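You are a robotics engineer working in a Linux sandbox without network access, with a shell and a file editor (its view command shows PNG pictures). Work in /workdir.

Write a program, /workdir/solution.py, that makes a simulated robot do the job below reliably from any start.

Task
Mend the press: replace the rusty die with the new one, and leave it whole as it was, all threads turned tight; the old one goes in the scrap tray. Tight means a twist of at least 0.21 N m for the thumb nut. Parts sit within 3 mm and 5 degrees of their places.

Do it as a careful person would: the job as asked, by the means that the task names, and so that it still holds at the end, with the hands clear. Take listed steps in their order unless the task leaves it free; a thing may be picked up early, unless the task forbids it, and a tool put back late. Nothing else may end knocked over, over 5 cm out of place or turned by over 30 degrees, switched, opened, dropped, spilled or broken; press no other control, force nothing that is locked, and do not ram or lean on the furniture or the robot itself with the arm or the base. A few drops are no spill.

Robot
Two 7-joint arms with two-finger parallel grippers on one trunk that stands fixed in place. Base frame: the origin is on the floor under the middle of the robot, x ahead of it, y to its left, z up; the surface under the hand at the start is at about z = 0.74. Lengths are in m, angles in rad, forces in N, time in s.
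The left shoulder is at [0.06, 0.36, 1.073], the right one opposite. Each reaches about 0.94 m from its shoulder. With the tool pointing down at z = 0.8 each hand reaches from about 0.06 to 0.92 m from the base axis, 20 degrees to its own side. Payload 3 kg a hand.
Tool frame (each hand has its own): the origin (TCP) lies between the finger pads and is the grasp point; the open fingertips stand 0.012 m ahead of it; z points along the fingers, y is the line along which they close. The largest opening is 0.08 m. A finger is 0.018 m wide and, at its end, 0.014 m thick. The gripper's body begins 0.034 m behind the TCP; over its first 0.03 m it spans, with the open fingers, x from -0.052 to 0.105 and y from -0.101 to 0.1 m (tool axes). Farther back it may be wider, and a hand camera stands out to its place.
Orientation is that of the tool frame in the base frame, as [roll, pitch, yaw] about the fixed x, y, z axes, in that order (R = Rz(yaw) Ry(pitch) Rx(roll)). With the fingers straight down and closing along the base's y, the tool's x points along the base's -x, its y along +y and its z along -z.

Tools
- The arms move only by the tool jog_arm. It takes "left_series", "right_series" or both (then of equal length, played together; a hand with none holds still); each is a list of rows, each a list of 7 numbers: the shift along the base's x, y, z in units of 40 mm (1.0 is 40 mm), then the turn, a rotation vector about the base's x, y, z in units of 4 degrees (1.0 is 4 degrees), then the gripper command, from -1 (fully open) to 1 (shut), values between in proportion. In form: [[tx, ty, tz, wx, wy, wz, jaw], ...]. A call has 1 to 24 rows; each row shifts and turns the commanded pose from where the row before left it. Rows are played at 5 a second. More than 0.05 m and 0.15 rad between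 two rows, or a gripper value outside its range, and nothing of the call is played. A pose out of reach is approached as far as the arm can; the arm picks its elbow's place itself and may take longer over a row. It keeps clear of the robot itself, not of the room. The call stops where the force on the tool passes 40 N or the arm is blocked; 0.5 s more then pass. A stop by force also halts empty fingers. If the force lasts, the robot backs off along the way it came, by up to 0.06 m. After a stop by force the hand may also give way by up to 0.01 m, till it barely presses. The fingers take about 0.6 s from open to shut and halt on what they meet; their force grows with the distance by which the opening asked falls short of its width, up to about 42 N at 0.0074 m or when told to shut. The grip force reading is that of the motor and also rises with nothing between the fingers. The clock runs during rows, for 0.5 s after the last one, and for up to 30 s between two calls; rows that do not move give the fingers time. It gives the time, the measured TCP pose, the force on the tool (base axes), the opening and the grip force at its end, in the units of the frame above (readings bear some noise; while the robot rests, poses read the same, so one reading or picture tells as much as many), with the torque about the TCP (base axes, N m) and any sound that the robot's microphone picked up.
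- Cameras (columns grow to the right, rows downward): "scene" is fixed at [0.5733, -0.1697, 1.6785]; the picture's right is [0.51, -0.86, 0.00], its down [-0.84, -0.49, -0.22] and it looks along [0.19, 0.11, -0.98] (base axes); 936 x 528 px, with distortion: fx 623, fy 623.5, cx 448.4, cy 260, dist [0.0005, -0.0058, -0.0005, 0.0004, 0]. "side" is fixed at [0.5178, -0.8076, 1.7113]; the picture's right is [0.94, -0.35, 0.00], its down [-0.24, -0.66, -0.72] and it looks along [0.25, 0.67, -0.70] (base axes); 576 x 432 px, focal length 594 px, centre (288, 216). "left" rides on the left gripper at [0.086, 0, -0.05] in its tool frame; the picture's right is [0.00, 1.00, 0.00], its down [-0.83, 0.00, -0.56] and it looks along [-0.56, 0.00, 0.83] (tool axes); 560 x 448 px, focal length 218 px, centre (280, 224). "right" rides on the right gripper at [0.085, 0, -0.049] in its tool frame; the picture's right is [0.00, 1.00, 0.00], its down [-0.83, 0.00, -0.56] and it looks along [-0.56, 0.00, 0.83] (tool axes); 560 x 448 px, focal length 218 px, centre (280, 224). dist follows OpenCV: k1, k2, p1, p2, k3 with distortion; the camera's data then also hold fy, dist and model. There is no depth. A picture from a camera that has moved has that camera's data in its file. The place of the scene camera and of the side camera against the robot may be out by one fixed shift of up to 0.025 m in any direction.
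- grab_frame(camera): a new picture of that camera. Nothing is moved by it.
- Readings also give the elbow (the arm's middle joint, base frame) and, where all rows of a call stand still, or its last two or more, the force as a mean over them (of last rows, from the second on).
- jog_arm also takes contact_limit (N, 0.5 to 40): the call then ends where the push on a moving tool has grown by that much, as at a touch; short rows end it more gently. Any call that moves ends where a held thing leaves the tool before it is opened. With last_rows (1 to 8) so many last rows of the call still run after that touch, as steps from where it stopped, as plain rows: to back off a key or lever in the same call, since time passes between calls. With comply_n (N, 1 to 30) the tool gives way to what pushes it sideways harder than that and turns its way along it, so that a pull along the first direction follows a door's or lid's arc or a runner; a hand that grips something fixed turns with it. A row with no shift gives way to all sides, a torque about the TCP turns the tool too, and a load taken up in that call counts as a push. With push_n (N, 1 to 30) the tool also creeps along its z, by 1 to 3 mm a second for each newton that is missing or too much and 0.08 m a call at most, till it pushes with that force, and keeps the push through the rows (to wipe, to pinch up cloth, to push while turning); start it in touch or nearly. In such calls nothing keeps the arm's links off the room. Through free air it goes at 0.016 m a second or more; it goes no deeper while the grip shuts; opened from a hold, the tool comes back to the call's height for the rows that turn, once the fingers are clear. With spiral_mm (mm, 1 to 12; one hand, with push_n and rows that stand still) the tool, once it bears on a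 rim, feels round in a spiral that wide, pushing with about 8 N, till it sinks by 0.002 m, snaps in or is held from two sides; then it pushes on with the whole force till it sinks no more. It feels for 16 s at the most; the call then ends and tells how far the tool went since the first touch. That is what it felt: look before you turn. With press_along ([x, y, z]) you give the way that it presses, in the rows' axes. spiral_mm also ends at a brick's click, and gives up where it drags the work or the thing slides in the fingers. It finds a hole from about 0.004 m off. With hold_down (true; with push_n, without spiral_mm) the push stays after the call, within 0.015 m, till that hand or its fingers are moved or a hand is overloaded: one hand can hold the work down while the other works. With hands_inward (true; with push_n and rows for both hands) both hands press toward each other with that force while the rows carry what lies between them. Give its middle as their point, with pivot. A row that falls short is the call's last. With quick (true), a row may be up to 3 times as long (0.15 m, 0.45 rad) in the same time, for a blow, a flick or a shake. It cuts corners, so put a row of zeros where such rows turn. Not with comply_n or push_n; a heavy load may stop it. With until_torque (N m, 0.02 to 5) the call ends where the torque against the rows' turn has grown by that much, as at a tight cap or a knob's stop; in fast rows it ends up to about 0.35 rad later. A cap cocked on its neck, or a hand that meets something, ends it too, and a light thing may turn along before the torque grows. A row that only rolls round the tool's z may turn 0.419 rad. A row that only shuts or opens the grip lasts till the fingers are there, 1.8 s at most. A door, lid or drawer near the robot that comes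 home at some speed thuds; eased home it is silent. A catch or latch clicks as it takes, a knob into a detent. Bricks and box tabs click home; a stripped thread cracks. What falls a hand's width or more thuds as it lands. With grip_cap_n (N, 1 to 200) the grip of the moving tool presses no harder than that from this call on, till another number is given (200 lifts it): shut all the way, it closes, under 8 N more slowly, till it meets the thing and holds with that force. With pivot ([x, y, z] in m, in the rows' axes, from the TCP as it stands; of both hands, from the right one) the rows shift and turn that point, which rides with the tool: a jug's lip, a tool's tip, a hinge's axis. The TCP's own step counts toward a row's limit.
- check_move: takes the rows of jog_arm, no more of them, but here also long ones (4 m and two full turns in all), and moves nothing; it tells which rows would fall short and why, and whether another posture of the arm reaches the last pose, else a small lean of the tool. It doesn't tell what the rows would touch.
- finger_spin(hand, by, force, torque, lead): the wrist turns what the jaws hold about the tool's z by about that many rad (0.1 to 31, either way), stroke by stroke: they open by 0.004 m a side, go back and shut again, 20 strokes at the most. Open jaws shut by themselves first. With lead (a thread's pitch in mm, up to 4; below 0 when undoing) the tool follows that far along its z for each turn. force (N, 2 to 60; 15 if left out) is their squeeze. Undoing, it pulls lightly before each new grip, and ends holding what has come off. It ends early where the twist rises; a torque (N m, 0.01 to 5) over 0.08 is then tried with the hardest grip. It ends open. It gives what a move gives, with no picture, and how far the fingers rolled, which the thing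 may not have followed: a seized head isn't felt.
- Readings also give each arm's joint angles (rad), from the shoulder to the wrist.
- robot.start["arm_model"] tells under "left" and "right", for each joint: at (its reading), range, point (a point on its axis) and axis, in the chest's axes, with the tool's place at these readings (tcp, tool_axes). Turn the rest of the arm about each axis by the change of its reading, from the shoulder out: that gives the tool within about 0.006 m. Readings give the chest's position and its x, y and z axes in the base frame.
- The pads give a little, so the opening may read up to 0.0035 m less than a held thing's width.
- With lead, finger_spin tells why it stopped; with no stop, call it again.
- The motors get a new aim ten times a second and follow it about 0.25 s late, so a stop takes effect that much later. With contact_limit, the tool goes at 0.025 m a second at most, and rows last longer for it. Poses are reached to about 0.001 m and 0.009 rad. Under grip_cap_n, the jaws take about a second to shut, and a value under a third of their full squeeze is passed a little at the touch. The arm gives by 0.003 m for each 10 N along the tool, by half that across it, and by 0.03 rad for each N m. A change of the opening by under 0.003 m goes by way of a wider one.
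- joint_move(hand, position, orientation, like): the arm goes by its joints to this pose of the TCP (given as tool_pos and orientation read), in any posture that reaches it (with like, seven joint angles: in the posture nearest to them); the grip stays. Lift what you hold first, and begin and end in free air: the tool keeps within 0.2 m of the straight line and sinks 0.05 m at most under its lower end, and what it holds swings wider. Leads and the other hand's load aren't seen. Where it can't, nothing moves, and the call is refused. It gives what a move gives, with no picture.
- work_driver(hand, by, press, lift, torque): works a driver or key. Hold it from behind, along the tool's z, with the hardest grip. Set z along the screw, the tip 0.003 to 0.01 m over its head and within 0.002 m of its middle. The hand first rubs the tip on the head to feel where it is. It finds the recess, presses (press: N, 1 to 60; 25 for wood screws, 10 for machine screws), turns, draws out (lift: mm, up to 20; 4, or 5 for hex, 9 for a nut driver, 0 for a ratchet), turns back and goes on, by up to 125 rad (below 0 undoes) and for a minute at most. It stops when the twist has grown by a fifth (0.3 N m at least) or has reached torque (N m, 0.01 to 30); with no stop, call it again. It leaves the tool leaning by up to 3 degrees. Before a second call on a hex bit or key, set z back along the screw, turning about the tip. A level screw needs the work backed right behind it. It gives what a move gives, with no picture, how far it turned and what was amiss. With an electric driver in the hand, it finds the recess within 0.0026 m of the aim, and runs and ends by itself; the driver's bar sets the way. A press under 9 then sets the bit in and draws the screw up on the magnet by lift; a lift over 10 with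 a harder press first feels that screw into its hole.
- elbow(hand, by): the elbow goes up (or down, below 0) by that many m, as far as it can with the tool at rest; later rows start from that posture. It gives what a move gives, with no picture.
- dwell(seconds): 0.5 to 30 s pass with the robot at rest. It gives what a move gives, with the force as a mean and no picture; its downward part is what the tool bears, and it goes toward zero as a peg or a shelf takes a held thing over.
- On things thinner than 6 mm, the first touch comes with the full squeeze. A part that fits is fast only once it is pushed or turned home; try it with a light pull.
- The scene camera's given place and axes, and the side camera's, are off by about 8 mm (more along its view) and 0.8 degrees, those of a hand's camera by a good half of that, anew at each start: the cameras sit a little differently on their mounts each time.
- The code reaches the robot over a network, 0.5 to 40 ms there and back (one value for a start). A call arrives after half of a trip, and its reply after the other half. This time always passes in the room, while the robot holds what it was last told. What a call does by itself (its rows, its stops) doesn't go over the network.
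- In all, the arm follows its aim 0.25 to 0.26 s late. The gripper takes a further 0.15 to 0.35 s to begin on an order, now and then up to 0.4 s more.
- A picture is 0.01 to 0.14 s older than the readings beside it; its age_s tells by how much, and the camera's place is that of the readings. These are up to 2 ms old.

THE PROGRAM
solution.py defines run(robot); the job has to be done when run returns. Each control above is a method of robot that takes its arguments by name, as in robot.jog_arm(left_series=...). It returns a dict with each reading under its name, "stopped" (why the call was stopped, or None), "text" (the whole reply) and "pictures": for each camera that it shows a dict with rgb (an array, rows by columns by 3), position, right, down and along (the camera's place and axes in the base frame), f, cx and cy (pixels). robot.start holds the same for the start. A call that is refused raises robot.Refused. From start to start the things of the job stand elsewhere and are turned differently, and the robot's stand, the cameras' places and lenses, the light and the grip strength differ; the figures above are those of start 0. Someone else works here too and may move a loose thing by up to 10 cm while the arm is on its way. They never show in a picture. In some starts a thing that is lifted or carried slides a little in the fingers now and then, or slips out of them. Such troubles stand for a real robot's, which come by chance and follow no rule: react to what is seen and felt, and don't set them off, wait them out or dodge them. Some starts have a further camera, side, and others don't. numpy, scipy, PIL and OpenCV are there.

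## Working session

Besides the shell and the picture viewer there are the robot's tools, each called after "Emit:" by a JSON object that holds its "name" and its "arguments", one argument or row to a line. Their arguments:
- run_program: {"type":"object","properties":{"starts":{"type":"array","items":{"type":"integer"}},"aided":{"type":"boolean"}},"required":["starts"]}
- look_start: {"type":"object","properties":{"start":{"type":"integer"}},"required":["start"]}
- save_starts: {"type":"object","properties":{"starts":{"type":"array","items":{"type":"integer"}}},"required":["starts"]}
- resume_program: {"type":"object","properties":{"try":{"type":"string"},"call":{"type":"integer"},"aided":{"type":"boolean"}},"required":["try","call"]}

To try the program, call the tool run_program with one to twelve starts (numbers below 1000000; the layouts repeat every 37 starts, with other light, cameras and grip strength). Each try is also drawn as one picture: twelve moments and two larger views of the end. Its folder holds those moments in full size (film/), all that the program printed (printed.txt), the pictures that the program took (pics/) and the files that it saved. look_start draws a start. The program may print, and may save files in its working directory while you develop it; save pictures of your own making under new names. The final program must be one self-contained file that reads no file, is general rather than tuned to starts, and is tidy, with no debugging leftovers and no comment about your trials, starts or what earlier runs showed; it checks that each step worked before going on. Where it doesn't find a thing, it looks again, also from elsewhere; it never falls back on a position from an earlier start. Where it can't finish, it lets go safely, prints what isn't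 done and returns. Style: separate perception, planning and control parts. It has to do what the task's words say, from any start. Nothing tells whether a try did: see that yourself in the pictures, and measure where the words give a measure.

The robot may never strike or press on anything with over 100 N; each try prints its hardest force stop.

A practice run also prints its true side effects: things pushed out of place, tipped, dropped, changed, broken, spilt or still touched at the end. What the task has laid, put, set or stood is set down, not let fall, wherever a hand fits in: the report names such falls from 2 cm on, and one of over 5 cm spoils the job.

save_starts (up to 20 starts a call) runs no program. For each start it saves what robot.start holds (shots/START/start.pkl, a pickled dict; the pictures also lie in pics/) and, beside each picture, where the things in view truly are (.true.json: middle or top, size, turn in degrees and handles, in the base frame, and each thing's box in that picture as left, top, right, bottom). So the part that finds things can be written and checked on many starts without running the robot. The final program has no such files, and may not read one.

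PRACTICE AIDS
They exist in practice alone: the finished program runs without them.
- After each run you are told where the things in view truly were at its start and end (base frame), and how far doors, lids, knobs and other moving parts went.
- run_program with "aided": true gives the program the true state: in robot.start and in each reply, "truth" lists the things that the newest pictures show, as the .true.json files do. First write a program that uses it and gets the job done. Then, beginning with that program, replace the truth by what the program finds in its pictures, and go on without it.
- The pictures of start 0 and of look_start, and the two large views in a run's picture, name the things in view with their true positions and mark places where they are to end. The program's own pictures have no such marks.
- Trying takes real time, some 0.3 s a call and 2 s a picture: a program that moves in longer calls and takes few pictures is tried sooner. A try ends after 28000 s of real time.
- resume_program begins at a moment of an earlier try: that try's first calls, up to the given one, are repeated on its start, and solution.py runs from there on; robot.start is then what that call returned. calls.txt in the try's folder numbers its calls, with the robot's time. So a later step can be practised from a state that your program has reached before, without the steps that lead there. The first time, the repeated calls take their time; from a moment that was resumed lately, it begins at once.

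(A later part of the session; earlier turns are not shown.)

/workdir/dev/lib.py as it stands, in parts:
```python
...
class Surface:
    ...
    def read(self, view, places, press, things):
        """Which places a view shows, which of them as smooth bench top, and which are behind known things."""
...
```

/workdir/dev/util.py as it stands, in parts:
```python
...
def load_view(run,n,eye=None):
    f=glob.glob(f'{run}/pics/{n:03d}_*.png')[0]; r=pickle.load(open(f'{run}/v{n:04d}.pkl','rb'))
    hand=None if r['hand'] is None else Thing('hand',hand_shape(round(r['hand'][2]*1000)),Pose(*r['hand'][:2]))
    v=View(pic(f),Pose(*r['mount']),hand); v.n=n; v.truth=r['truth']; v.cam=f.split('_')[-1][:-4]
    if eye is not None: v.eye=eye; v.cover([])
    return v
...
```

```bash
cd /workdir && cat src/d_planning.py src/e_control.py
```

```text
# ======================================================================================== planning

ROUGH_LEVEL = 0.74
HAND_CAMERA = Pose((0.085, 0, -0.05), turn('y', -34) @ turn('z', 90))
FINGER_GAP = 0.012          # by how much the fingers stand wider than a part when they pass it


class Bench:
    """What is known of the bench and the things on it."""

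    def __init__(self):
        self.press, self.tray = Thing('press', BARE_PRESS), Thing('scrap tray', TRAY)
        self.block = Thing('kitting block', BLOCK)
        self.nuts, self.bridge, self.rusty_die, self.new_die = new_parts()
        self.level, self.surface = ROUGH_LEVEL, None

    def things(self, *without):
        every = [self.press, self.tray, self.block, *self.nuts, self.bridge, self.rusty_die, self.new_die]
        return [thing for thing in every if thing.pose is not None and thing not in without]

    def seat(self, part):
        return self.press.pose @ part.seat

    def in_line(self, part, height=0.02):
        """Whether a part is square over its seat, and at most so high above it."""
        seat = self.seat(part)
        return (np.linalg.norm((part.pose.p - seat.p)[:2]) < 0.002 and abs(part.pose.p[2] - seat.p[2]) < height
                and part.gap(part.pose, seat)[1] < (8 if part.shape is NUT else 4))

    def seated(self, part):
        return part.sure and self.in_line(part, 0.002)

    def in_tray(self, part):
        return part.sure and TRAY_INSIDE.distance(self.tray.pose.inward(part.pose.p)) < 0

    def clear_of_press(self, part):
        points = part.pose.outward(part.shape.surface(0.006))
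        return part.sure and np.any(np.abs(self.press.pose.inward(points)[:, :2]) > [0.052, 0.102], 1).all()

    def obstacles(self, *without):
        clouds = [thing.pose.outward(thing.shape.surface(0.004)) for thing in self.things(*without)]
        return Obstacles(np.vstack([*clouds, self.surface.clutter if self.surface else np.zeros((0, 3))]), self.level)


TRAY_INSIDE = Box(about(0.045), about(0.07), (0, 0.032))


class Obstacles:
    """Points on everything that a hand or a carried part must not touch, and the height of the bench."""
    FAR = 0.03

    def __init__(self, points, level):
        self.points, self.level = points[points[:, 2] > level + 0.003], level

    def gap(self, solids, pose, floor=True):
        """The least distance, up to FAR, between these solids in a pose and the obstacles."""
        low, high = np.min([s.low for s in solids], 0), np.max([s.high for s in solids], 0)
        local = pose.inward(self.points)
        local = local[((local > low - self.FAR) & (local < high + self.FAR)).all(1)]
        gap = min([self.FAR] + [solid.distance(local).min() for solid in solids if len(local)])
        if floor:
            lowest = min(np.minimum(s.low * pose.R[2], s.high * pose.R[2]).sum() for s in solids)
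            gap = min(gap, pose.p[2] + lowest - self.level)
        return gap

    def hand_gap(self, tool, opening):
        """The room round the hand; the fingertips, which work close to the bench, only have to miss that."""
        solids = hand_shape(round(opening * 1000)).solids
        tips = tool.outward(grid(about(0.009), about(opening / 2 + 0.014), [0.012]))
        if tips[:, 2].min() < self.level + 0.001:
            return -1.0
        return min(self.gap(solids[:6], tool, floor=False), self.gap(solids[6:], tool) - 0.002)


class Reach:
    """Where one arm can put its tool, and how the tool gets from one pose to another within the wrist's range."""
    SHOULDER_TO_WRIST, WRIST_BEHIND, WRIST_ASIDE, HALF_ROLL = 0.714, 0.207, 0.088, 142

    def __init__(self, side):
        self.side, self.sign = side, 1 if side == 'left' else -1
        self.shoulder = np.array([0.06, 0.36 * self.sign, 1.073])
        self.home = Pose((0.42, 0.48 * self.sign, 1.03), DOWNWARD)

    def spare(self, tool):
        """How much farther the arm could stretch."""
        way = tool.p - self.WRIST_BEHIND * tool.R[:, 2] - self.shoulder
        along = way @ tool.R[:, 2]
        return self.SHOULDER_TO_WRIST - np.hypot(along, np.sqrt(way @ way - along ** 2) - self.WRIST_ASIDE)

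    def middle_yaw(self, place):
        """The tool's yaw with the wrist in the middle of its range."""
        way = place - self.shoulder
        return np.degrees(np.arctan2(way[1], way[0])) - 45 * self.sign

    def attitude(self, tool):
        """The tool's lean, as a level rotation vector, and its yaw, counted within the wrist's range."""
        lean = least_turn(-UP, tool.R[:, 2])
        middle = self.middle_yaw(tool.p)
        yaw = middle + wrapped(Pose(R=lean.T @ tool.R @ DOWNWARD).yaw - middle)
        return np.r_[Rotation.from_matrix(lean).as_rotvec(degrees=True)[:2], yaw]

    def allows(self, tool):
        return self.spare(tool) > 0 and abs(self.attitude(tool)[2] - self.middle_yaw(tool.p)) < self.HALF_ROLL

    def between(self, start, goal, step, angle):
        """Poses along the way, the goal included, at most a step and an angle apart."""
        a, b = self.attitude(start), self.attitude(goal)
        count = int(max(np.linalg.norm(goal.p - start.p) / step, np.linalg.norm(b - a) / angle)) + 1
        poses = []
        for share in np.arange(1, count + 1) / count:
            x, y, yaw = a + share * (b - a)
            lean = Rotation.from_rotvec([x, y, 0], degrees=True).as_matrix()
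            poses.append(Pose(start.p + share * (goal.p - start.p), lean @ turn('z', yaw) @ DOWNWARD))
        return poses

    def effort(self, start, goal):
        """Roughly the seconds that the way takes."""
        return max(np.linalg.norm(goal.p - start.p) / 0.15,
                   np.linalg.norm(self.attitude(goal) - self.attitude(start)) / 40)


def tool_at(place, yaw, pitch=0.0):
    """A tool pose; with a pitch above 0 the camera is on the low side."""
    return Pose(place, turn('z', yaw) @ DOWNWARD @ turn('y', -pitch))


def route(reach, start, goal, obstacles, opening, load=None):
    """The corners of the lowest way, up, across and down, on which the hand and its load (shape, pose) stay clear."""
    def clear(tool):
        if load is None:
            return obstacles.hand_gap(tool, opening) > 0.015
        return obstacles.hand_gap(tool, opening) > 0.008 and obstacles.gap(load[0].solids, tool @ load[1]) > 0.01

    lowest = obstacles.level + 0.055 + (0 if load is None else load[1].p[2] - load[0].low[2] - 0.012)
    for height in np.arange(lowest, lowest + 0.2, 0.01):
        rise, fall = (end.raised(max(0, height - end.p[2])) for end in (start, goal))
        if all(clear(tool) for tool in [rise] + reach.between(rise, fall, 0.015, 8)):
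            break
    return [rise, fall, goal]


def viewpoint(target, distance, yaw, pitch):
    """The tool pose from which the hand's camera has the target in the middle of its picture."""
    R = tool_at(target, yaw, pitch).R
    return Pose(target - R @ HAND_CAMERA.outward(UP * distance), R)


def viewpoints(reach, start, target, count, distances, pitches, obstacles, blockers=()):
    """Tool poses that show a target from well-spread directions, close by, and in an order that is quick to visit."""
    options = []
    for yaw, pitch in itertools.product(reach.middle_yaw(target) + np.arange(-135, 136, 15), pitches):
        for distance in distances:
            tool = viewpoint(target, distance, yaw, pitch)
            if reach.allows(tool) and obstacles.hand_gap(tool, 0.08) > 0.015:
                sight = np.linspace(target, tool.outward(HAND_CAMERA.p), 40)[5:]
                hidden = any(thing.shape.distance(thing.pose.inward(sight)).min() < 0.008 for thing in blockers)
                options.append((tool, 6 * distance + hidden))
                break
    chosen = []
    while options and len(chosen) < count:
        def cost(option):
            tool, penalty = option
            spread = min([np.linalg.norm(tool.R - other.R) + np.linalg.norm(tool.R[:, 2] - other.R[:, 2])
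                          for other in chosen], default=0)
            return penalty + 0.08 * reach.effort(chosen[-1] if chosen else start, tool) - min(spread, 0.55 * count + 0.4)
        best = min(options, key=cost)
        options.remove(best)
        chosen.append(best[0])
    tours = (chosen, *(sorted(chosen, key=lambda tool: way * reach.attitude(tool)[2]) for way in (1, -1)))
    return min(tours, key=lambda tour: sum(map(reach.effort, [start] + tour, tour)))


@dataclass
class Grasp:
    """Which arm takes a part by which grip, with the tool's pose given in the part's frame."""
    reach: Reach
    grip: Grip
    tool: Pose

    @property
    def opening(self):
        return self.grip.width + FINGER_GAP

    def way_in(self, pose):
        """The direction from the grasp back to where the fingers come from."""
        across = (pose.R @ self.tool.R)[:, 1]
        way = UP - across * across[2]
        return way / np.linalg.norm(way)

    def room(self, pose, obstacles):
        tool = pose @ self.tool
        if not self.reach.allows(tool):
            return -1.0
        room = obstacles.hand_gap(tool, self.opening)
        for back in (0.015, 0.03, 0.05) if room > 0 else ():
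            room = min(room, obstacles.hand_gap(tool.shifted(self.way_in(pose) * back), self.opening))
        return room


def square_grasps(part, reach):
    """The grasps from straight above with which the part is taken out of the press and put into it."""
    grasps = []
    for grip in part.grips if part.shape is NUT else part.grips[:1]:
        for across in (grip.across, -grip.across):
            R = np.column_stack([np.cross(across, -UP), across, -UP])
            toward_camera = 0.004 if part.shape is DIE else 0.0      # keeps the back of the hand off the stud
            grasps.append(Grasp(reach, grip, Pose(UP * (grip.height + grip.back) + R[:, 0] * toward_camera, R)))
    return grasps


def best_square_grasp(part, reach, start, obstacles):
    """The square grasp of an upright part with the most room and the least turning, if there is one."""
    if part.pose.tilt > 5:
        return None
    rooms = [(grasp, grasp.room(part.pose, obstacles)) for grasp in square_grasps(part, reach)]
    return max((option for option in rooms if option[1] > 0.004), default=(None,),
               key=lambda option: min(option[1], 0.015) - 0.002 * reach.effort(start, part.pose @ option[0].tool))[0]


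PITCH_RANGE = (-45, 20)     # how far the tool can pitch close to the bench


def any_grasps(part, reaches):
    """All grasps of a part as it lies, with a cost that grows with their lean, their skew and the tilt they leave."""
    options = []
    for rank, grip in enumerate(part.grips):
        level = part.pose.R @ grip.across
        if abs(level[2]) > 0.6:
            continue
        for across, pitch, twist, roll in itertools.product((level, -level), range(-50, 31, 5), (0, -15, 15),
                                                            (0, -12, 12, -22, 22)):
            side = np.cross(across, -UP) / np.linalg.norm(np.cross(across, UP))
            square = np.column_stack([side, across, np.cross(side, across)]) @ turn('y', -pitch)
            up = square.T @ part.like(part.pose, square @ DOWNWARD).R[:, 2]
            righting = np.degrees(np.arctan2(-up[0], -up[2]))
            left = abs(righting - np.clip(righting, *PITCH_RANGE)) + 2 * abs(np.degrees(np.arcsin(up[1])))
            R = square @ turn('x', roll) @ turn('z', twist)
            cost = (0.3 * abs(pitch) + 1.2 * abs(twist) + 1.5 * abs(roll) + 1.5 * left
                    + (0 if part.shape is NUT else 4 * rank))
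            for share, aside in ((1, 0), (0.5, 0), (1, 0.006), (1, -0.006)):
                place = part.pose.outward(UP * grip.height) - R[:, 2] * grip.back * share + R[:, 0] * aside
                options += [(cost + 10 * (1 - share) + 2000 * abs(aside), reach, grip, Pose(place, R))
                            for reach in reaches]
    return sorted(options, key=lambda option: option[0])


def best_any_grasp(part, reaches, obstacles, tried):
    """The cheapest grasp that has room and differs from those tried in vain; the first arm is preferred."""
    best, lowest = None, np.inf
    own = Obstacles(part.pose.outward(part.shape.surface(0.003)), -1.0)
    for cost, reach, grip, tool in any_grasps(part, reaches):
        if cost >= lowest:
            break
        if reach.spare(tool) < 0 or any(np.linalg.norm(tool.R - other.R) < 0.35
                                        and np.linalg.norm(tool.p - other.p) < 0.02 for other in tried):
            continue
        grasp = Grasp(reach, grip, part.pose.inverse() @ tool)
        room = grasp.room(part.pose, obstacles)
        cost += 1500 * max(0, 0.015 - room) + 500 * max(0, 0.01 - reach.spare(tool)) + 3 * reaches.index(reach)
        if room > 0.001 and cost < lowest and own.hand_gap(tool, grasp.opening) > 0:
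            best, lowest = grasp, cost
    return best


def free_spots(part, bench, reaches, aim, avoided):
    """Places on the bare bench for a part, within reach of all these arms: roomy ones close to the aim first."""
    places = grid(bench.press.pose.p[0] + np.arange(-0.17, 0.05, 0.01), np.arange(-0.55, 0.55, 0.01), [bench.level])
    half = part.shape.high[:2]
    footprint = places[:, None] + np.outer(spaced(-1, 1, 0.5) * (half[1] - half[0]), bench.press.pose.R[:, 1])
    taken = np.vstack([bench.obstacles(part).points, *avoided])[:, :2]
    room = np.minimum(cKDTree(taken).query(footprint[..., :2])[0], bench.surface.room_at(footprint)).min(1) - half[0]
    costs = np.linalg.norm(places[:, :2] - aim[:2], axis=1) - 6 * np.minimum(room, 0.055)
    return [places[k] for k in np.argsort(costs) if room[k] > 0.02
            and all(reach.spare(Pose(places[k], DOWNWARD)) > 0.015 for reach in reaches)][:40:4]


def placing(part, held, reach, start, spots, obstacles, opening, most_tilt):
    """The tool pose that stands the held part on one of the spots, as upright as the hand's room and reach allow."""
    up = part.like(held, DOWNWARD).R[:, 2]
    righting = np.degrees(np.arctan2(-up[0], -up[2]))
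    pitches = [righting] * bool(abs(righting) < 50) + list(range(-50, 31, 5))
    own_yaw = reach.attitude(start)[2] - wrapped((start @ held).yaw, 180) * (part.shape is BRIDGE)
    options = [(3 * abs(wrapped(pitch - righting)) + 0.1 * abs(yaw) * (1 + 4 * (part.shape is BRIDGE)) + 3 * rank,
                spot, own_yaw + yaw, pitch) for rank, spot in enumerate(spots) for yaw in range(-180, 180, 20)
               for pitch in pitches if abs(wrapped(pitch - righting)) < most_tilt]
    for _, spot, yaw, pitch in sorted(options, key=lambda option: option[0]):
        R = tool_at(spot, yaw, pitch).R @ held.R
        pose = Pose(spot - UP * (part.shape.surface(0.003) @ R[2]).min(), R)
        tool = pose @ held.inverse()
        if (reach.allows(tool) and obstacles.hand_gap(tool, opening) > 0.005
                and obstacles.gap(part.shape.solids, pose.raised(0.008), floor=False) > 0.006):
            return tool
    return None


# ========================================================================================= control

class Trouble(Exception):
    """A step did not go as planned; it can be tried again after a new look."""


class Stuck(Exception):
    """The job cannot be taken any further."""


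class Body:
    """The robot with its latest readings, and how its cameras sit on their mounts."""

    def __init__(self, robot):
        self.robot, self.readings = robot, robot.start
        self.mounts = {camera: Pose() for camera in ('left', 'right', 'scene', 'side')}

    def command(self, name, **arguments):
        try:
            self.readings = getattr(self.robot, name)(**arguments)
        except self.robot.Refused as refusal:
            raise Trouble(f'a move was refused: {refusal}') from refusal
        return self.readings['stopped']

    def view(self, camera, hand=None):
        """A new picture of a camera, or None if there is no such camera."""
        try:
            return View(self.robot.grab_frame(camera=camera)['pictures'][camera], self.mounts[camera], hand)
        except self.robot.Refused:
            return None


class Arm:
    """One arm: straight moves, touches, turns about the tool's axis, the fingers, and what they hold."""
    ROW_SHIFT, ROW_TURN, MOST_ROWS = 0.04, 4.0, 24

    def __init__(self, body, side):
        self.body, self.side, self.reach = body, side, Reach(side)
        self.asked = 0.08           # the opening asked of the fingers
        self.part = None            # the part in the fingers,
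        self.held = None            # its pose in the tool frame,
        self.width = None           # and the opening read when it was gripped

    def reading(self, name):
        return np.array(self.body.readings[f'{self.side}_{name}'])

    @property
    def tool(self):
        return Pose(self.reading('tool_pos'), Rotation.from_euler('xyz', self.reading('orientation')).as_matrix())

    @property
    def yaw(self):
        return self.reach.attitude(self.tool)[2]

    @property
    def opening(self):
        return float(self.reading('opening'))

    def view(self):
        return self.body.view(self.side, Thing('hand', hand_shape(round(self.opening * 1000)), self.tool))

    def row(self, shift=(0, 0, 0), degrees=(0, 0, 0)):
        jaw = np.clip(1 - self.asked / 0.04, -1, 1)
        return [float(value) for value in (*np.divide(shift, self.ROW_SHIFT), *np.divide(degrees, self.ROW_TURN), jaw)]

    def play(self, rows, **options):
        """Plays rows and tells whether something stopped them; raises Trouble if the held part is lost."""
        stopped = None
        for first in range(0, len(rows), self.MOST_ROWS):
            series = {f'{self.side}_series': rows[first:first + self.MOST_ROWS]}
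            stopped = self.body.command('jog_arm', **series, **options)
            if stopped:
                break
        if self.part and stopped and 'contact_limit' not in options:
            self.body.command('dwell', seconds=1.0)
        if self.part and self.opening < self.width - 0.008:
            part = self.let_go()
            raise Trouble(f'the {part.name} slipped out of the fingers')
        return bool(stopped)

    def rows_through(self, corners, step):
        rows, last = [], self.tool
        for corner in corners:
            if corner is corners[-1] or self.reach.effort(last, corner) > 0.01:
                rows += [self.row()] * bool(rows)
                for tool in self.reach.between(last, corner, step, 8):
                    rows.append(self.row(tool.p - last.p, Rotation.from_matrix(tool.R @ last.R.T).as_rotvec(True)))
                    last = tool
        return rows

    def move(self, *corners, step=None):
        """Goes straight from corner to corner through free air."""
        if self.play(self.rows_through(corners, step or (0.025 if self.part else 0.04))):
            raise Trouble(f'the {self.side} arm was stopped on its way')

    def settle(self, goal):
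        """Makes up for what the tool is short of a goal close by."""
        for _ in range(3):
            tool = self.tool
            if np.linalg.norm(tool.p - goal.p) < 0.0005 and np.linalg.norm(tool.R - goal.R) < 0.009:
                return
            self.move(goal, step=0.015)
        if np.linalg.norm(self.tool.p - goal.p) > 0.004:
            raise Trouble(f'the {self.side} arm does not reach its goal')

    def feel(self, goal, limit):
        """Goes slowly toward a goal and tells whether it touched something on the way."""
        return self.play(self.rows_through([goal], 0.004), contact_limit=limit)

    def roll(self, degrees, rise=0.0, per_row=23.5, **options):
        """Turns the upright tool about its axis, anticlockwise seen from above, and tells whether it was stopped."""
        count = int(np.ceil(max(abs(degrees), 1) / per_row))
        return self.play([self.row(UP * rise / count, UP * degrees / count)] * count, **options)

    def push(self, force, spiral_mm=None):
        """Pushes along the tool, giving way to the sides or feeling round in a spiral."""
        if spiral_mm:
            self.play([self.row()] * 3, push_n=force, spiral_mm=spiral_mm)
        else:
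            self.play([self.row()] * 12, push_n=force, comply_n=2)

    def spread(self, opening):
        self.asked = opening
        self.play([self.row()])

    def squeeze(self, force, width):
        """Shuts the fingers and checks that they meet something of this width."""
        self.asked = 0.0
        self.play([self.row()], grip_cap_n=force)
        if not -0.0055 < self.opening - width < 0.003:
            self.play([self.row()] * 3)
        if not -0.0055 < self.opening - width < 0.003:
            found = self.opening
            self.spread(max(found, width) + FINGER_GAP)
            raise Trouble(f'the fingers shut to {found * 1000:.0f} mm, not to {width * 1000:.0f} mm')

    def take(self, part, grip, pose):
        """Notes that the fingers hold a part that lay in this pose; they have drawn it square and to their middle."""
        held = self.tool.inverse() @ pose
        across = held.R @ grip.across
        R = least_turn(across, np.copysign(np.eye(3)[1], across[1]) * [0, 1, 0]) @ held.R
        middle = held.outward(UP * grip.height) * [1, 0, 1]
        self.part, self.held, self.width = part, Pose(middle - R[:, 2] * grip.height, R), self.opening
        part.pose, part.sure = None, False

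    def let_go(self):
        """Notes that the fingers no longer hold their part, and where they left it."""
        part, self.part = self.part, None
        part.pose = self.tool @ self.held
        return part

    def release(self):
        self.let_go()
        self.spread(self.width + FINGER_GAP + 0.002)
```

```bash
cd /workdir && sed -n 1,330p src/f_job.py
```

```text
# ========================================================================================= the job

GOOD_MATCH, FAIR_MATCH = 0.5, 0.35


class Crew:
    """Both arms at the bench: only one at a time is out, and its ways lead over the things on the bench."""

    def __init__(self, robot):
        self.body, self.bench = Body(robot), Bench()
        self.arms = {side: Arm(self.body, side) for side in ('left', 'right')}

    def nearest_arm(self, place):
        return min(self.arms.values(), key=lambda arm: np.linalg.norm(place - arm.reach.shoulder))

    def travel(self, arm, goal, opening=None):
        for other in self.arms.values():
            if other is not arm:
                self.send_home(other)
        self.follow_route(arm, goal, opening)

    def send_home(self, arm):
        if np.linalg.norm(arm.tool.p - arm.reach.home.p) > 0.02:
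            self.follow_route(arm, arm.reach.home, 0.08)

    def follow_route(self, arm, goal, opening):
        load = (arm.part.shape, arm.held) if arm.part else None
        if opening and not load:
            arm.asked = opening
        widest = arm.opening if load else max(arm.opening, arm.asked)
        arm.move(*route(arm.reach, arm.tool, goal, self.bench.obstacles(), widest, load))


class Lookout:
    """Takes the cameras to where they can see, and enters what they find in the model of the bench."""

    def __init__(self, crew):
        self.crew, self.bench, self.body = crew, crew.bench, crew.body

    def area(self, step, height=0.0, middle=(0.74, 0.0), half=(0.24, 0.55)):
        return grid(*(spaced(*about(h, m), step) for h, m in zip(half, middle)), [self.bench.level + height])

    def look_from(self, arm, tool):
        self.crew.travel(arm, tool, 0.08)
        return arm.view()

    def overview(self, shift=0.0):
        """Pictures of the whole bench by camera name: from each hand, and from the fixed cameras with the arms away."""
        views = {}
        for side, arm in self.crew.arms.items():
            target = np.array([0.79 - shift, arm.reach.sign * (0.14 + 2 * shift), self.bench.level])
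            views[side] = self.look_from(arm, viewpoint(target, 0.36, -500 * shift * arm.reach.sign, -12))
            self.crew.send_home(arm)
        views.update({camera: self.body.view(camera) for camera in ('scene', 'side')})
        return {camera: view for camera, view in views.items() if view}

    def survey(self):
        """Finds the press, learns from it how the cameras sit, then finds the other things and the free room."""
        for shift in (0.0, 0.05, 0.09):
            views = self.overview(shift)
            if self.find_press(views) and self.measure_press(views) and self.find_tray(list(views.values())):
                self.map_bench(views)
                return
        raise Stuck('the press or the scrap tray is not to be seen')

    def find_press(self, views):
        for view in views.values():
            view.cover([])
            places = tinted(view, self.area(0.006, 0.02), is_dark, 0.03) - UP * 0.02
            match = len(places) and find_level(WHOLE_PRESS, [view], places, yawed(np.eye(3), 5, 180), 0.006)
            if match and match.score > GOOD_MATCH:
                self.place_press(match.pose)
                return True
        return False

    def place_press(self, pose):
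        bench = self.bench
        bench.press.pose, bench.level = pose, pose.p[2]
        for part in (*bench.nuts, bench.bridge, bench.rusty_die):
            part.pose, part.sure = bench.seat(part), True

    def measure_press(self, overviews):
        """Views the press from all round with each hand, which gives its exact pose and the cameras' mounts."""
        bench, rough = self.bench, self.bench.press.pose
        views = list(overviews.items())
        for side, arm in self.crew.arms.items():
            tour = viewpoints(arm.reach, arm.tool, rough.p + UP * 0.04, 4, np.arange(0.17, 0.33, 0.02),
                              (-30, 0, 20), Obstacles(self.room_to_look(rough), bench.level))
            views += [(side, self.look_from(arm, tool)) for tool in tour]
        places = self.area(0.004, 0, rough.p[:2], (0.044, 0.044))
        matches = [find_level(WHOLE_PRESS, [view], places, yawed(rough.R, 2, 10), 0.004, ALL_WAYS) for _, view in views]
        sightings = [(camera, view, match.pose) for (camera, view), match in zip(views, matches)
                     if match.score > 0.9 * GOOD_MATCH]
        if min(sum(camera == side for camera, _, _ in sightings) for side in self.crew.arms) < 3:
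            return False
        pose, mounts, misfit = calibrate(sightings, rough)
        if misfit > 1.0:
            return False
        self.body.mounts.update(mounts)
        for camera, view in views:
            view.eye = view.reported @ self.body.mounts[camera]
        self.place_press(pose)
        return True

    @staticmethod
    def room_to_look(press):
        """Obstacles to assume before the bench is mapped: the press, low things round it and tall ones behind."""
        low = grid(spaced(-0.15, 0.2, 0.01), spaced(-0.4, 0.4, 0.01), [0.05]) + press.p
        tall = grid([0.19], spaced(-0.4, 0.4, 0.01), spaced(0.05, 0.25, 0.01)) + press.p
        return np.vstack([press.outward(WHOLE_PRESS.surface(0.004)) + UP * 0.01, low, tall])

    def find_by_tint(self, thing, views, test, radius):
        """Seeks a level thing of one colour and tells whether it was found."""
        for view in views:
            view.cover(self.bench.things(thing))
        places = np.unique(np.vstack([tinted(view, self.area(0.005), test, radius) for view in views]), axis=0)
        match = len(places) and find_level(thing.shape, views, places, yawed(np.eye(3), 6, 180), 0.005)
        if match and match.score > 0.9 * GOOD_MATCH:
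            thing.pose = match.pose
            return True
        return False

    def find_tray(self, views):
        return self.find_by_tint(self.bench.tray, views, is_red, 0.035)

    def map_bench(self, views):
        bench = self.bench
        from_above = [view for camera, view in views.items() if camera != 'side']
        self.find_by_tint(bench.block, from_above, is_dark, 0.028)
        bench.surface = Surface(from_above, bench.press.pose, bench.things())
        leads = self.leads(bench.new_die, from_above, False)
        bench.new_die.pose = leads[0] if leads else None

    def leads(self, part, views, any_way):
        """The likeliest poses of a part anywhere on the bench."""
        places = self.area(0.004, 0.015)
        matches = recognise(part, views, self.bench.things(part), self.bench.level,
                            places[self.bench.surface.holds(places)], any_way, count=3)
        return [match.pose for match in matches if match.score > 0.6 * FAIR_MATCH]

    def locate(self, part):
        """Makes sure of a part's pose: close by where it was last known, and failing that all over the bench."""
        if part.sure or (part.pose is not None and self.close_in(part, part.pose.p)):
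            return
        for shift in (0.0, 0.05, 0.09):
            views = [view for camera, view in self.overview(shift).items() if camera != 'side']
            if any(self.close_in(part, lead.p) for lead in self.leads(part, views, True)):
                return
        raise Stuck(f'the {part.name} is not to be seen')

    def close_in(self, part, place):
        """Seeks a part round a place in close views from several sides, and tells whether it was found."""
        bench = self.bench
        others, obstacles = bench.things(part), bench.obstacles()
        lifts = np.arange(0, 0.011, 0.002) if part.shape is NUT else (0, 0.008)
        seats = [bench.seat(part).raised(lift) for lift in lifts]
        for count in (2, 3):
            arm = self.crew.nearest_arm(place)
            place = np.r_[place[:2], min(place[2], bench.level + 0.04)]
            nearest = 0.19 if part.shape is BRIDGE else 0.14
            tour = viewpoints(arm.reach, arm.tool, place, count, np.arange(nearest, 0.34, 0.02), (-20, 0), obstacles,
                              others)
            views = [self.look_from(arm, tool) for tool in tour]
            places = self.area(0.004, 0.015, place[:2], (0.12, 0.12))
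            matches = recognise(part, views, others, bench.level, places[bench.surface.holds(places)], True, seats)
            if not matches or matches[0].score < FAIR_MATCH:
                return False
            pose = matches[0].pose
            if matches[0].score > GOOD_MATCH and (count > 2 or np.linalg.norm((pose.p - place)[:2]) < 0.05):
                part.pose, part.sure = part.like(pose, bench.press.pose.R), True
                return True
            place = pose.p
        return False

    def confirm(self, arm, part):
        """Checks in one picture that a part is still as it was known, and sharpens its pose."""
        view, others = arm.view(), self.bench.things(part)
        view.cover(others)
        match = settle_match(part, part.pose, [view], Relief(others, self.bench.level, part.pose.p[None]))
        distance, angle = part.gap(match.pose, part.pose)
        if match.score < 0.9 * GOOD_MATCH or distance > 0.004 or angle > 6:
            part.sure = False
            raise Trouble(f'the {part.name} is not where it was')
        part.pose, part.sure = part.like(match.pose, part.pose.R), True

    def confirm_tray(self, arm):
        """Checks in one picture that the tray is where it was known; if not, seeks it."""
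        view, tray = arm.view(), self.bench.tray
        view.cover(self.bench.things(tray) + [Thing('load', arm.part.shape, arm.tool @ arm.held)])
        pose = refine(TRAY, tray.pose, [view], ON_A_PLANE, (8, 6, 4, 3, 2, 2))
        if agreement(TRAY, pose, [view]) > 0.9 * GOOD_MATCH and np.linalg.norm(pose.p - tray.pose.p) < 0.008:
            return True
        self.crew.travel(arm, viewpoint(tray.pose.p, 0.3, arm.reach.middle_yaw(tray.pose.p) + 45 * arm.reach.sign, 0))
        if not self.find_tray([arm.view()]):
            raise Trouble('the scrap tray is not where it was')
        return False

    def check_hold(self, arm):
        """Looks how the part sits in the fingers, and tells whether it has slid."""
        match = find_held(arm.part, arm.view(), arm.held)
        distance, angle = arm.part.gap(match.pose, arm.held)
        if match.score > FAIR_MATCH and (distance > 0.001 or angle > 2.5):
            arm.held = match.pose
            return True
        return False


class Handler:
    """Picks parts up and sets them down on the bench or in the tray."""
    CARRYING_GRIP = 40

    def __init__(self, crew, lookout):
        self.crew, self.bench, self.lookout = crew, crew.bench, lookout
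        self.vain_grasps, self.taken_spots = [], []

    def straddle(self, arm, tool, way_in=UP):
        """Brings the open fingers down on either side of a part."""
        above = tool.shifted(way_in * 0.028)
        arm.settle(above)
        if arm.feel(tool, 5) and np.linalg.norm(arm.tool.p - tool.p) > 0.003:
            arm.move(above)
            raise Trouble('the hand met something on its way to a grasp')
        arm.settle(tool)

    def pick(self, part, grasp):
        arm = self.crew.arms[grasp.reach.side]
        way_in = grasp.way_in(part.pose)
        self.crew.travel(arm, (part.pose @ grasp.tool).shifted(way_in * 0.05), grasp.opening)
        if not self.bench.seated(part):
            self.lookout.confirm(arm, part)
        tool, part.sure = part.pose @ grasp.tool, False
        self.vain_grasps.append(tool)
        self.straddle(arm, tool, way_in)
        arm.squeeze(self.CARRYING_GRIP, grasp.grip.width)
        self.vain_grasps.pop()
        clear = 0.058 if part.shape is BRIDGE and self.bench.in_line(part) else 0.03
        arm.take(part, grasp.grip, part.pose)
        arm.move(arm.tool.raised(clear), step=0.008)
        return arm

    def set_down(self, arm, spots, most_tilt=180, check=None):
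        """Stands the held part on one of the spots, lets go once it is felt to bear, and tells whether that was done."""
        part, obstacles = arm.part, self.bench.obstacles()
        for hold_seen in (False, True):
            tool = placing(part, arm.held, arm.reach, arm.tool, spots, obstacles, arm.width + 0.014, most_tilt)
            if tool is None:
                return False
            self.crew.travel(arm, tool.raised(0.03))
            if not hold_seen and check and not check(arm):
                return False
            if hold_seen or not self.lookout.check_hold(arm):
                break
        arm.move(tool.raised(0.012), step=0.01)
        if not arm.feel(tool.raised(-0.008), 3) or arm.tool.p[2] > tool.p[2] + 0.008:
            self.taken_spots.append(tool.p)
            raise Trouble(f'the {part.name} did not meet the bench at its height')
        arm.release()
        arm.move(arm.tool.raised(0.045), step=0.015)
        part.pose = part.like(part.pose, self.bench.press.pose.R)
        if part.pose.tilt < 4:
            part.pose = Pose(np.r_[part.pose.p[:2], spots[0][2] - part.shape.low[2]], turn('z', part.pose.yaw))
            part.sure = True
        return True

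    def park(self, arm, next_arm=None):
        """Sets the held part down in front of the press: out of the way, or where the next arm can take it."""
        press, part = self.bench.press.pose.p, arm.part
        if next_arm in (None, arm):
            aside = {NUT: 0.2, BRIDGE: 0.08, DIE: 0.0}[part.shape]
            aim, reaches = np.array([press[0] - 0.13, arm.tool.p[1] + arm.reach.sign * aside]), [arm.reach]
        else:
            aim, reaches = np.array([press[0] - 0.13, 0.0]), [arm.reach, next_arm.reach]
        if not self.set_down(arm, free_spots(part, self.bench, reaches, aim, self.taken_spots)):
            raise Trouble(f'there is no room to set the {part.name} down')

    def any_grasp(self, part, arm):
        arms = sorted(self.crew.arms.values(), key=lambda other: other is not arm)
        return best_any_grasp(part, [other.reach for other in arms], self.bench.obstacles(part), self.vain_grasps)

    def restage(self, part, arm):
        """Takes a part however it can be taken and stands it, as upright as one move allows, in this arm's reach."""
        grasp = self.any_grasp(part, arm)
        if grasp is None and not self.vain_grasps:
            raise Stuck(f'the {part.name} lies where no hand can take it')
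        if grasp is None:
            self.vain_grasps, part.sure = [], False
            raise Trouble(f'no grasp of the {part.name} has worked')
        self.park(self.pick(part, grasp), arm)

    def fetch(self, part, arm):
        """Gets a part into this arm's fingers with a square grasp."""
        for _ in range(5):
            self.lookout.locate(part)
            grasp = best_square_grasp(part, arm.reach, arm.tool, self.bench.obstacles(part))
            if grasp and not any(np.linalg.norm((part.pose @ grasp.tool).p - tool.p) < 0.003
                                 for tool in self.vain_grasps):
                self.pick(part, grasp)
                return
            self.restage(part, arm)
        raise Trouble(f'the {part.name} does not come to stand upright')

    def recover(self):
        """After trouble: sets down what the hands hold, and lifts them out of the work."""
        for arm in self.crew.arms.values():
            if arm.tool.p[2] > self.bench.level + 0.2 and not arm.part:
                continue
            if not arm.part and arm.asked == 0:
                arm.spread(max(arm.opening, arm.width or 0) + FINGER_GAP)
            arm.move(arm.tool.raised(0.06 if arm.part else 0.04), step=0.01)
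            if arm.part:
                self.park(arm)


class Fitter:
    """Puts parts into the press, and turns the nuts off and on."""
    STROKE, TURNING_GRIP, TIGHTENING_GRIP, TIGHT = 280, 20, 32, 0.21
    NUT_OPENING, THREAD_START = 0.041, 0.009

    def __init__(self, crew, lookout, handler):
        self.crew, self.bench, self.lookout, self.handler = crew, crew.bench, lookout, handler

    def arm_for(self, part):
        return self.crew.nearest_arm(self.bench.seat(part).p)

    def line_up(self, arm, height):
        """Holds the part square at a height over its seat and gives the tool's pose with the part seated."""
        part, seat = arm.part, self.bench.seat(arm.part)
        yaws = range(-180, 180, 10) if part.shape is NUT else (0, 180)
        seats = [Pose(seat.p, seat.R @ turn('z', yaw)) for yaw in yaws]
```

```bash
cd /workdir && sed -n 330,580p src/f_job.py; cat runs/016_start1/log.txt; head -30 runs/016_start1/calls.txt | cut -c1-200
```

```text
        seats = [Pose(seat.p, seat.R @ turn('z', yaw)) for yaw in yaws]
        seats = [seat for seat in seats if arm.reach.allows(seat @ arm.held.inverse())]
        if not seats:
            raise Trouble(f'the arm cannot bring the {part.name} to its seat as it is held')
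        seat = min(seats, key=lambda seat: arm.reach.effort(arm.tool, seat @ arm.held.inverse()))
        self.crew.travel(arm, (seat @ arm.held.inverse()).raised(height))
        slid = self.lookout.check_hold(arm)
        tool = seat @ arm.held.inverse()
        if slid and (angle_between(tool.R[:, 2], -UP) > 12 or not arm.reach.allows(tool)
                     or self.bench.obstacles().hand_gap(tool, arm.width + 0.008) < 0.0005):
            raise Trouble(f'the {part.name} has slid too far in the fingers')
        return tool

    def insert(self, arm, tool, entry, force, slack):
        """Lowers the held part from its entry height; where it catches, eases it in with a push, then a spiral."""
        def short():
            return arm.tool.p[2] - tool.p[2] > slack

        arm.settle(tool.raised(entry))
        touched = arm.feel(tool.raised(-0.004), force)
        for spiral_mm in (None, 4, None):
            if short():
                arm.push(force, spiral_mm)
                touched = True
        if short() or not touched:
            raise Trouble(f'the {arm.part.name} does not go into its place')

    def fit(self, part):
        """Puts the die into its pocket or the bridge on its posts, and looks that it is seated."""
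        arm = self.arm_for(part)
        self.handler.fetch(part, arm)
        hover, entry = (0.06, 0.058) if part.shape is BRIDGE else (0.07, 0.016)
        self.insert(arm, self.line_up(arm, hover), entry, 10, 0.003)
        arm.release()
        arm.move(arm.tool.raised(0.075), step=0.015)
        part.pose = self.bench.seat(part)
        self.lookout.confirm(arm, part)

    def nut_tool(self, arm, nut, height, end):
        """The tool's pose on a nut at a height over its seat, at the one or the other end of the wrist's stroke."""
        place = self.bench.seat(nut).p + UP * (height + nut.grips[0].back)
        return tool_at(place, arm.reach.middle_yaw(place) + end * self.STROKE / 2)

    def reach_for_nut(self, arm, tool):
        self.crew.travel(arm, tool.raised(0.04), self.NUT_OPENING)
        self.handler.straddle(arm, tool)

    def regrip(self, arm, tool, force):
        if arm.asked != self.NUT_OPENING:
            arm.spread(self.NUT_OPENING)
        back = arm.reach.attitude(tool)[2] - arm.yaw
        if abs(back) > 5:
            arm.roll(back)
        arm.settle(tool)
        arm.squeeze(force, 2 * NUT.high[0])

    @staticmethod
    def comes_away(arm):
        """Pulls lightly at the gripped nut and tells whether it follows."""
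        before = arm.tool.p[2]
        arm.play([arm.row(UP * 0.003)])
        if arm.tool.p[2] - before > 0.0018:
            return True
        arm.play([arm.row(UP * -0.003)])
        return False

    def unscrew(self, nut):
        """Turns a nut off its stud and parks it."""
        arm = self.arm_for(nut)
        height, nut.sure = max(0.0, nut.pose.p[2] - self.bench.seat(nut).p[2]), False
        self.reach_for_nut(arm, self.nut_tool(arm, nut, height, -1))
        lead = THREAD_PITCH * self.STROKE / 360
        for stroke in range(14):
            self.regrip(arm, self.nut_tool(arm, nut, height, -1), self.TURNING_GRIP if stroke else self.TIGHTENING_GRIP)
            if arm.roll(self.STROKE, lead, quick=True):
                raise Trouble(f'the {nut.name} does not turn')
            height = min(height + lead, self.THREAD_START)
            if height > 0.005 and self.comes_away(arm):
                break
        else:
            raise Trouble(f'the {nut.name} does not come off')
        arm.squeeze(self.handler.CARRYING_GRIP, 2 * NUT.high[0])
        arm.take(nut, nut.grips[0], Pose(arm.tool.p - UP * nut.grips[0].back, arm.tool.R @ DOWNWARD @ turn('z', 90)))
        arm.move(arm.tool.raised(0.02), step=0.006)
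        self.handler.park(arm)

    def put_on_stud(self, nut):
        arm = self.arm_for(nut)
        self.handler.fetch(nut, arm)
        self.insert(arm, self.line_up(arm, 0.024).raised(self.THREAD_START), 0.012, 5, 0.003)
        arm.let_go()
        arm.spread(self.NUT_OPENING)
        nut.pose = self.bench.seat(nut).raised(min(nut.pose.p[2] - self.bench.seat(nut).p[2], self.THREAD_START))

    def run_down(self, arm, nut):
        """Turns a nut down its stud until it resists, and gives how high over its seat it should then be."""
        height = max(0.0, nut.pose.p[2] - self.bench.seat(nut).p[2])
        lead = THREAD_PITCH * self.STROKE / 360
        for stroke in range(14):
            self.regrip(arm, self.nut_tool(arm, nut, height, 1), self.TURNING_GRIP)
            if height > self.THREAD_START - 0.002:
                arm.play([arm.row(UP * -0.0008)])
            before = arm.yaw
            stopped = arm.roll(-self.STROKE, -lead, quick=True, until_torque=0.12)
            height = max(0.0, height - THREAD_PITCH * (before - arm.yaw) / 360)
            if stopped:
                return height
            if stroke == 1 and self.comes_away(arm):
                raise Trouble(f'the thread of the {nut.name} does not catch')
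        raise Trouble(f'the {nut.name} does not come to bear')

    def tighten(self, arm, nut):
        """Turns a seated nut on until the pads slip on it, and checks the twist that it has taken."""
        for force in (self.TIGHTENING_GRIP, 1.4 * self.TIGHTENING_GRIP):
            self.regrip(arm, self.nut_tool(arm, nut, 0, 1), force)
            twists = []
            while len(twists) < 8 and not arm.roll(-16, per_row=4):
                twists.append(arm.reading('ft_torque')[2])
            if sum(twist > 1.25 * self.TIGHT for twist in twists) >= 2:
                return
        raise Trouble(f'the {nut.name} does not take the twist')

    def screw_on(self, nut):
        """Puts a nut on its stud, runs it down, tightens it and looks that it is seated."""
        arm = self.arm_for(nut)
        self.lookout.locate(nut)
        if self.bench.in_line(nut):
            self.reach_for_nut(arm, self.nut_tool(arm, nut, max(0.0, nut.pose.p[2] - self.bench.seat(nut).p[2]), 1))
        else:
            self.put_on_stud(nut)
        nut.sure = False
        if self.run_down(arm, nut) > 0.0025:
            self.handler.recover()
            self.lookout.locate(nut)
            if not self.bench.seated(nut):
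                self.unscrew(nut)
                raise Trouble(f'the {nut.name} bound on its thread')
            self.reach_for_nut(arm, self.nut_tool(arm, nut, 0, 1))
        self.tighten(arm, nut)
        arm.spread(self.NUT_OPENING)
        arm.move(arm.tool.raised(0.05), step=0.015)
        nut.pose = self.bench.seat(nut)
        self.lookout.confirm(arm, nut)


class Job:
    """The stages of the repair, each repeated from a new look until it is seen to be done."""
    TRIES = 8

    def __init__(self, robot):
        self.crew = Crew(robot)
        self.bench, self.lookout = self.crew.bench, Lookout(self.crew)
        self.handler = Handler(self.crew, self.lookout)
        self.fitter = Fitter(self.crew, self.lookout, self.handler)

    def stages(self):
        bench, bind = self.bench, functools.partial
        return [('survey the bench', self.survey),
                *((f'take the {nut.name} off', bind(self.take_off, nut)) for nut in bench.nuts),
                ('take the bridge off', bind(self.take_off, bench.bridge)),
                ('put the rusty die in the scrap tray', self.scrap),
                ('fit the new die', bind(self.put_back, bench.new_die)),
                ('put the bridge back', bind(self.put_back, bench.bridge)),
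                *((f'screw the {nut.name} on tight', bind(self.fasten, nut)) for nut in bench.nuts)]

    def survey(self):
        self.lookout.survey()
        return True

    def take_off(self, part):
        bench, arm = self.bench, self.fitter.arm_for(part)
        self.lookout.locate(part)
        if bench.in_line(part) and part.shape is NUT:
            self.fitter.unscrew(part)
        elif bench.in_line(part):
            self.handler.park(self.handler.pick(part, best_square_grasp(part, arm.reach, arm.tool, bench.obstacles(part))))
        elif not bench.clear_of_press(part):
            self.handler.restage(part, arm)
        return bench.clear_of_press(part)

    def scrap(self):
        bench, die = self.bench, self.bench.rusty_die
        self.lookout.locate(die)
        if not bench.in_tray(die):
            tray_arm = self.crew.nearest_arm(bench.tray.pose.p)
            arm = self.fitter.arm_for(die) if bench.in_line(die) else tray_arm
            grasp = best_square_grasp(die, arm.reach, arm.tool, bench.obstacles(die)) or self.handler.any_grasp(die, arm)
            arm = self.handler.pick(die, grasp)
            for _ in range(2):
                spots = bench.tray.pose.outward(grid([0, -0.02, 0.02], [0, -0.035, 0.035], [0.004]))
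                if self.handler.set_down(arm, list(spots), 180 if arm is tray_arm else 12, self.lookout.confirm_tray):
                    die.sure = False
                    self.lookout.locate(die)
                    break
            else:
                self.handler.park(arm, self.crew.nearest_arm(bench.tray.pose.p))
        return bench.in_tray(die)

    def put_back(self, part):
        self.lookout.locate(part)
        if not self.bench.seated(part):
            self.fitter.fit(part)
        return self.bench.seated(part)

    def fasten(self, nut):
        self.fitter.screw_on(nut)
        return self.bench.seated(nut)

    def achieve(self, stage):
        for _ in range(self.TRIES):
            try:
                if stage():
                    return
            except Trouble as trouble:
                print(f'Trouble: {trouble}.')
                self.recover()
        raise Stuck('the same stage went wrong again and again')

    def recover(self):
        for _ in range(3):
            try:
                return self.handler.recover()
            except Trouble as trouble:
                print(f'Trouble: {trouble}.')
        raise Stuck('the hands do not come free')

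    def withdraw(self):
        for arm in self.crew.arms.values():
            self.crew.send_home(arm)

    def run(self):
        stages = self.stages()
        try:
            while stages:
                self.achieve(stages[0][1])
                stages.pop(0)
            print('Done: the new die is in, both nuts are tight, and the rusty die is in the scrap tray.')
        except Stuck as reason:
            print(f'Stopped, because {reason}. Not done: {"; ".join(name for name, _ in stages)}.')
        self.withdraw()


def run(robot):
    Job(robot).run()
[0 0s] ===== survey [] real 0
[9 15s] find_level press [3] n 1448 0.60 [ 0.7641 -0.0227  0.74  ] 0.2 (2.4s)
[27 53s] find_level press [3] n 529 0.63 [ 0.7631 -0.0218  0.7433] 0.0 (0.5s)
[27 53s] find_level press [6] n 529 0.65 [ 0.7754 -0.0121  0.7367] -0.5 
[27 53s] find_level press [8] n 529 0.75 [ 0.7729 -0.0183  0.7606] 0.3 (0.6s)
[27 53s] find_level press [9] n 529 0.59 [ 0.7817 -0.0103  0.7373] -0.2 (0.7s)
[27 53s] find_level press [11] n 529 0.59 [ 0.7661 -0.022   0.7399] -0.3 (0.5s)
[27 53s] find_level press [13] n 529 0.57 [ 0.7621 -0.0118  0.7398] -0.3 
[27 53s] find_level press [15] n 529 0.76 [ 0.7672 -0.0108  0.7433] 0.0 
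[27 53s] find_level press [17] n 529 0.76 [ 0.7719 -0.0138  0.7433] -0.0 
[27 53s] find_level press [21] n 529 0.72 [ 0.7718 -0.0162  0.7334] -0.5 
[27 53s] find_level press [23] n 529 0.49 [ 0.7717 -0.0162  0.7375] -0.6 
[27 53s] find_level press [25] n 529 0.63 [ 0.7684 -0.0077  0.7377] -0.2 
[27 53s] find_level press [27] n 529 0.72 [ 0.7659 -0.0165  0.7338] -0.5 
[27 53s] calibrate n 12 press [ 0.7678 -0.0154  0.7394] yaw 0.29 misfit 0.76 left [2.2 2.9 4.2] [ 0.1  0.6 -0.1] right [-1.5  0.7 -5.4] [ 0.7 -0.2 -0.8] scene [-5.1  0.4 19.9] [-0.5 -0.   0.1] side [  9.9   4.9 -10.3] [ 0.  -0.7  0.4] 
[27 53s] find_level tray [3, 6, 8, 9] n 848 0.73 [0.8262 0.2548 0.7394] 0.2 (1.9s)
[27 53s] find_level block [3, 6, 8] n 1615 0.75 [ 0.8193 -0.2651  0.7394] 0.4 (1.6s)
[27 53s] recognise new die [3, 6, 8] 0.69 [ 0.6993 -0.1635  0.7529] yaw -26.3 tilt 0.0 ERR [ 0.3 -0.5 -0.1] yaw 0.7 (true tilt 0) ; 0.33 [ 0.9791 -0.4663  0.7555] yaw -10.6 tilt 14.7 ERR [ 280.1 -303.3    2.5] yaw 16.4 (true tilt 0) (3.1s)
[27 53s] ===== take_off ['right thumb nut'] real 45
[93 168s] placing right thumb nut [ 0.6378 -0.27    0.7534] att [  0.  -0. 187.] tilt 0 
[95 171s] find_held right thumb nut 0.51 d [-15.7  -0.    9.3] ang 9.7 [ 0.6224 -0.2711  0.7662] yaw -83.1 tilt 9.6 ERR [-15.6  -2.1  -9.8] yaw 0.0 (true tilt 0) 
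[95 171s] placing right thumb nut [ 0.6505 -0.2685  0.7652] att [  1. -10. 187.] tilt 0 
[98 175s] PRINT Trouble: the right thumb nut did not meet the bench at its height.
[99 177s] placing right thumb nut [ 0.6502 -0.4629  0.7652] att [ -2.  -9. 167.] tilt 0 
[101 180s] find_held right thumb nut 0.45 d [ 0.1 -0.   0.5] ang 3.5 [ 0.6381 -0.4595  0.7761] yaw -103.3 tilt 3.4 ERR [-13.9   3.5 -12.9] yaw 0.0 (true tilt 10) 
[101 180s] placing right thumb nut [ 0.6511 -0.4631  0.7649] att [ -1.  -6. 167.] tilt 0 
[104 184s] PRINT Trouble: the right thumb nut did not meet the bench at its height.
[105 186s] placing right thumb nut [ 0.7411 -0.5132  0.7649] att [ -1.  -6. 167.] tilt 0 
[107 188s] find_held right thumb nut 0.47 d [ 0.6 -0.  -0.7] ang 0.4 [ 0.7281 -0.5093  0.7769] yaw -103.3 tilt 0.2 ERR [-13.9   3.7 -12.1] yaw 0.0 (true tilt 7) 
[109 190s] PRINT Trouble: the right thumb nut did not meet the bench at its height.
[110 192s] placing right thumb nut [ 0.8211 -0.5331  0.7649] att [ -1.  -6. 167.] tilt 0 
[112 194s] find_held right thumb nut 0.45 d [-0.3 -0.  -0.3] ang 0.3 [ 0.8078 -0.5294  0.7767] yaw -103.3 tilt 0.4 ERR [-15.2   3.6 -12.3] yaw 0.0 (true tilt 7) 
[114 197s] PRINT Trouble: the right thumb nut did not meet the bench at its height.
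[114 197s] PRINT Stopped, because the hands do not come free. Not done: take the right thumb nut off; take the left thumb nut off; take the bridge off; put the rusty die in the scrap tray; fit the new die; put the bridge back; screw the right thumb nut on tight; screw the left thumb nut on tight.
[116 204s] END real 150
1 2.6 s jog_arm
2 4.9 s jog_arm
3 4.9 s grab_frame
4 8.3 s jog_arm
5 11.7 s jog_arm
6 11.7 s grab_frame
7 15.1 s jog_arm
8 15.1 s grab_frame
9 15.3 s grab_frame
10 21.9 s jog_arm
11 21.9 s grab_frame
12 25.7 s jog_arm
13 25.7 s grab_frame
14 28.9 s jog_arm
15 28.9 s grab_frame
16 31.7 s jog_arm
17 31.7 s grab_frame
18 37.3 s jog_arm
19 38.9 s jog_arm
20 42.8 s jog_arm
21 42.9 s grab_frame
22 45.5 s jog_arm
23 45.5 s grab_frame
24 49.3 s jog_arm
25 49.3 s grab_frame
26 52.9 s jog_arm
27 52.9 s grab_frame
28 70.2 s jog_arm
29 72.8 s jog_arm
30 73.5 s jog_arm
```

```bash
cd /workdir && python3 - <<'E'
import re
s=open('dev/util.py').read()
s=s.replace("""    f=glob.glob(f'{run}/pics/{n:03d}_*.png')[0]; r=pickle.load(open(f'{run}/v{n:04d}.pkl','rb'))""",
"""    vs=sorted(glob.glob(f'{run}/v[0-9]*.pkl')); fs=sorted((f for f in glob.glob(f'{run}/pics/*.png') if not f.split('/')[-1].startswith('000_')),key=lambda f:int(f.split('/')[-1].split('_')[0]))
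    f=fs[vs.index(f'{run}/v{n:04d}.pkl')-len(vs)]; r=pickle.load(open(f'{run}/v{n:04d}.pkl','rb'))""")
open('dev/util.py','w').write(s)
E
cat dev/t3.py; python3 dev/t3.py && echo OK; df -h /workdir | tail -1
```

```text
from util import *
run='runs/016_start1'; ims=[]
q=load_query(run+'/q0095_held.pkl'); v=q['views'][0]; held=Pose(*q['held']); m=find_held(q['part'],v,held)
print(agreement(NUT,v.hand.pose@held,[v]),m.score)
ims.append(draw(v,[(NUT,v.hand.pose@held),(NUT,v.hand.pose@m.pose)],4,600))
ims.append(cv2.resize(np.dstack([np.clip(v.depth*1500,0,255)]*3).astype(np.uint8)//2+v.rgb[...,::-1].clip(0,255).astype(np.uint8)//2,(750,600)))
rough=Pose((0.7641,-0.0227,0.74))
for n in (11,13,23,25):
    v=load_view(run,n); pl=grid(spaced(-.044,.044,.004),spaced(-.044,.044,.004),[0])+rough.p
    m=find_level(WHOLE_PRESS,[v],pl,yawed(rough.R,2,10),0.004,ALL_WAYS); print(m.score,m.pose.tilt); ims.append(draw(v,[(WHOLE_PRESS,m.pose)],2,600))
sheet(ims,3)
0.389157900445401 0.5079414958783866
0.5859859951126823 1.2347538880878854
0.5737432140405668 0.2833449113650737
0.4872828793886561 1.155284535649113
0.627895995474522 1.1941345471121276
OK
/dev/vda        252G  1.9G   80G   3% /
```

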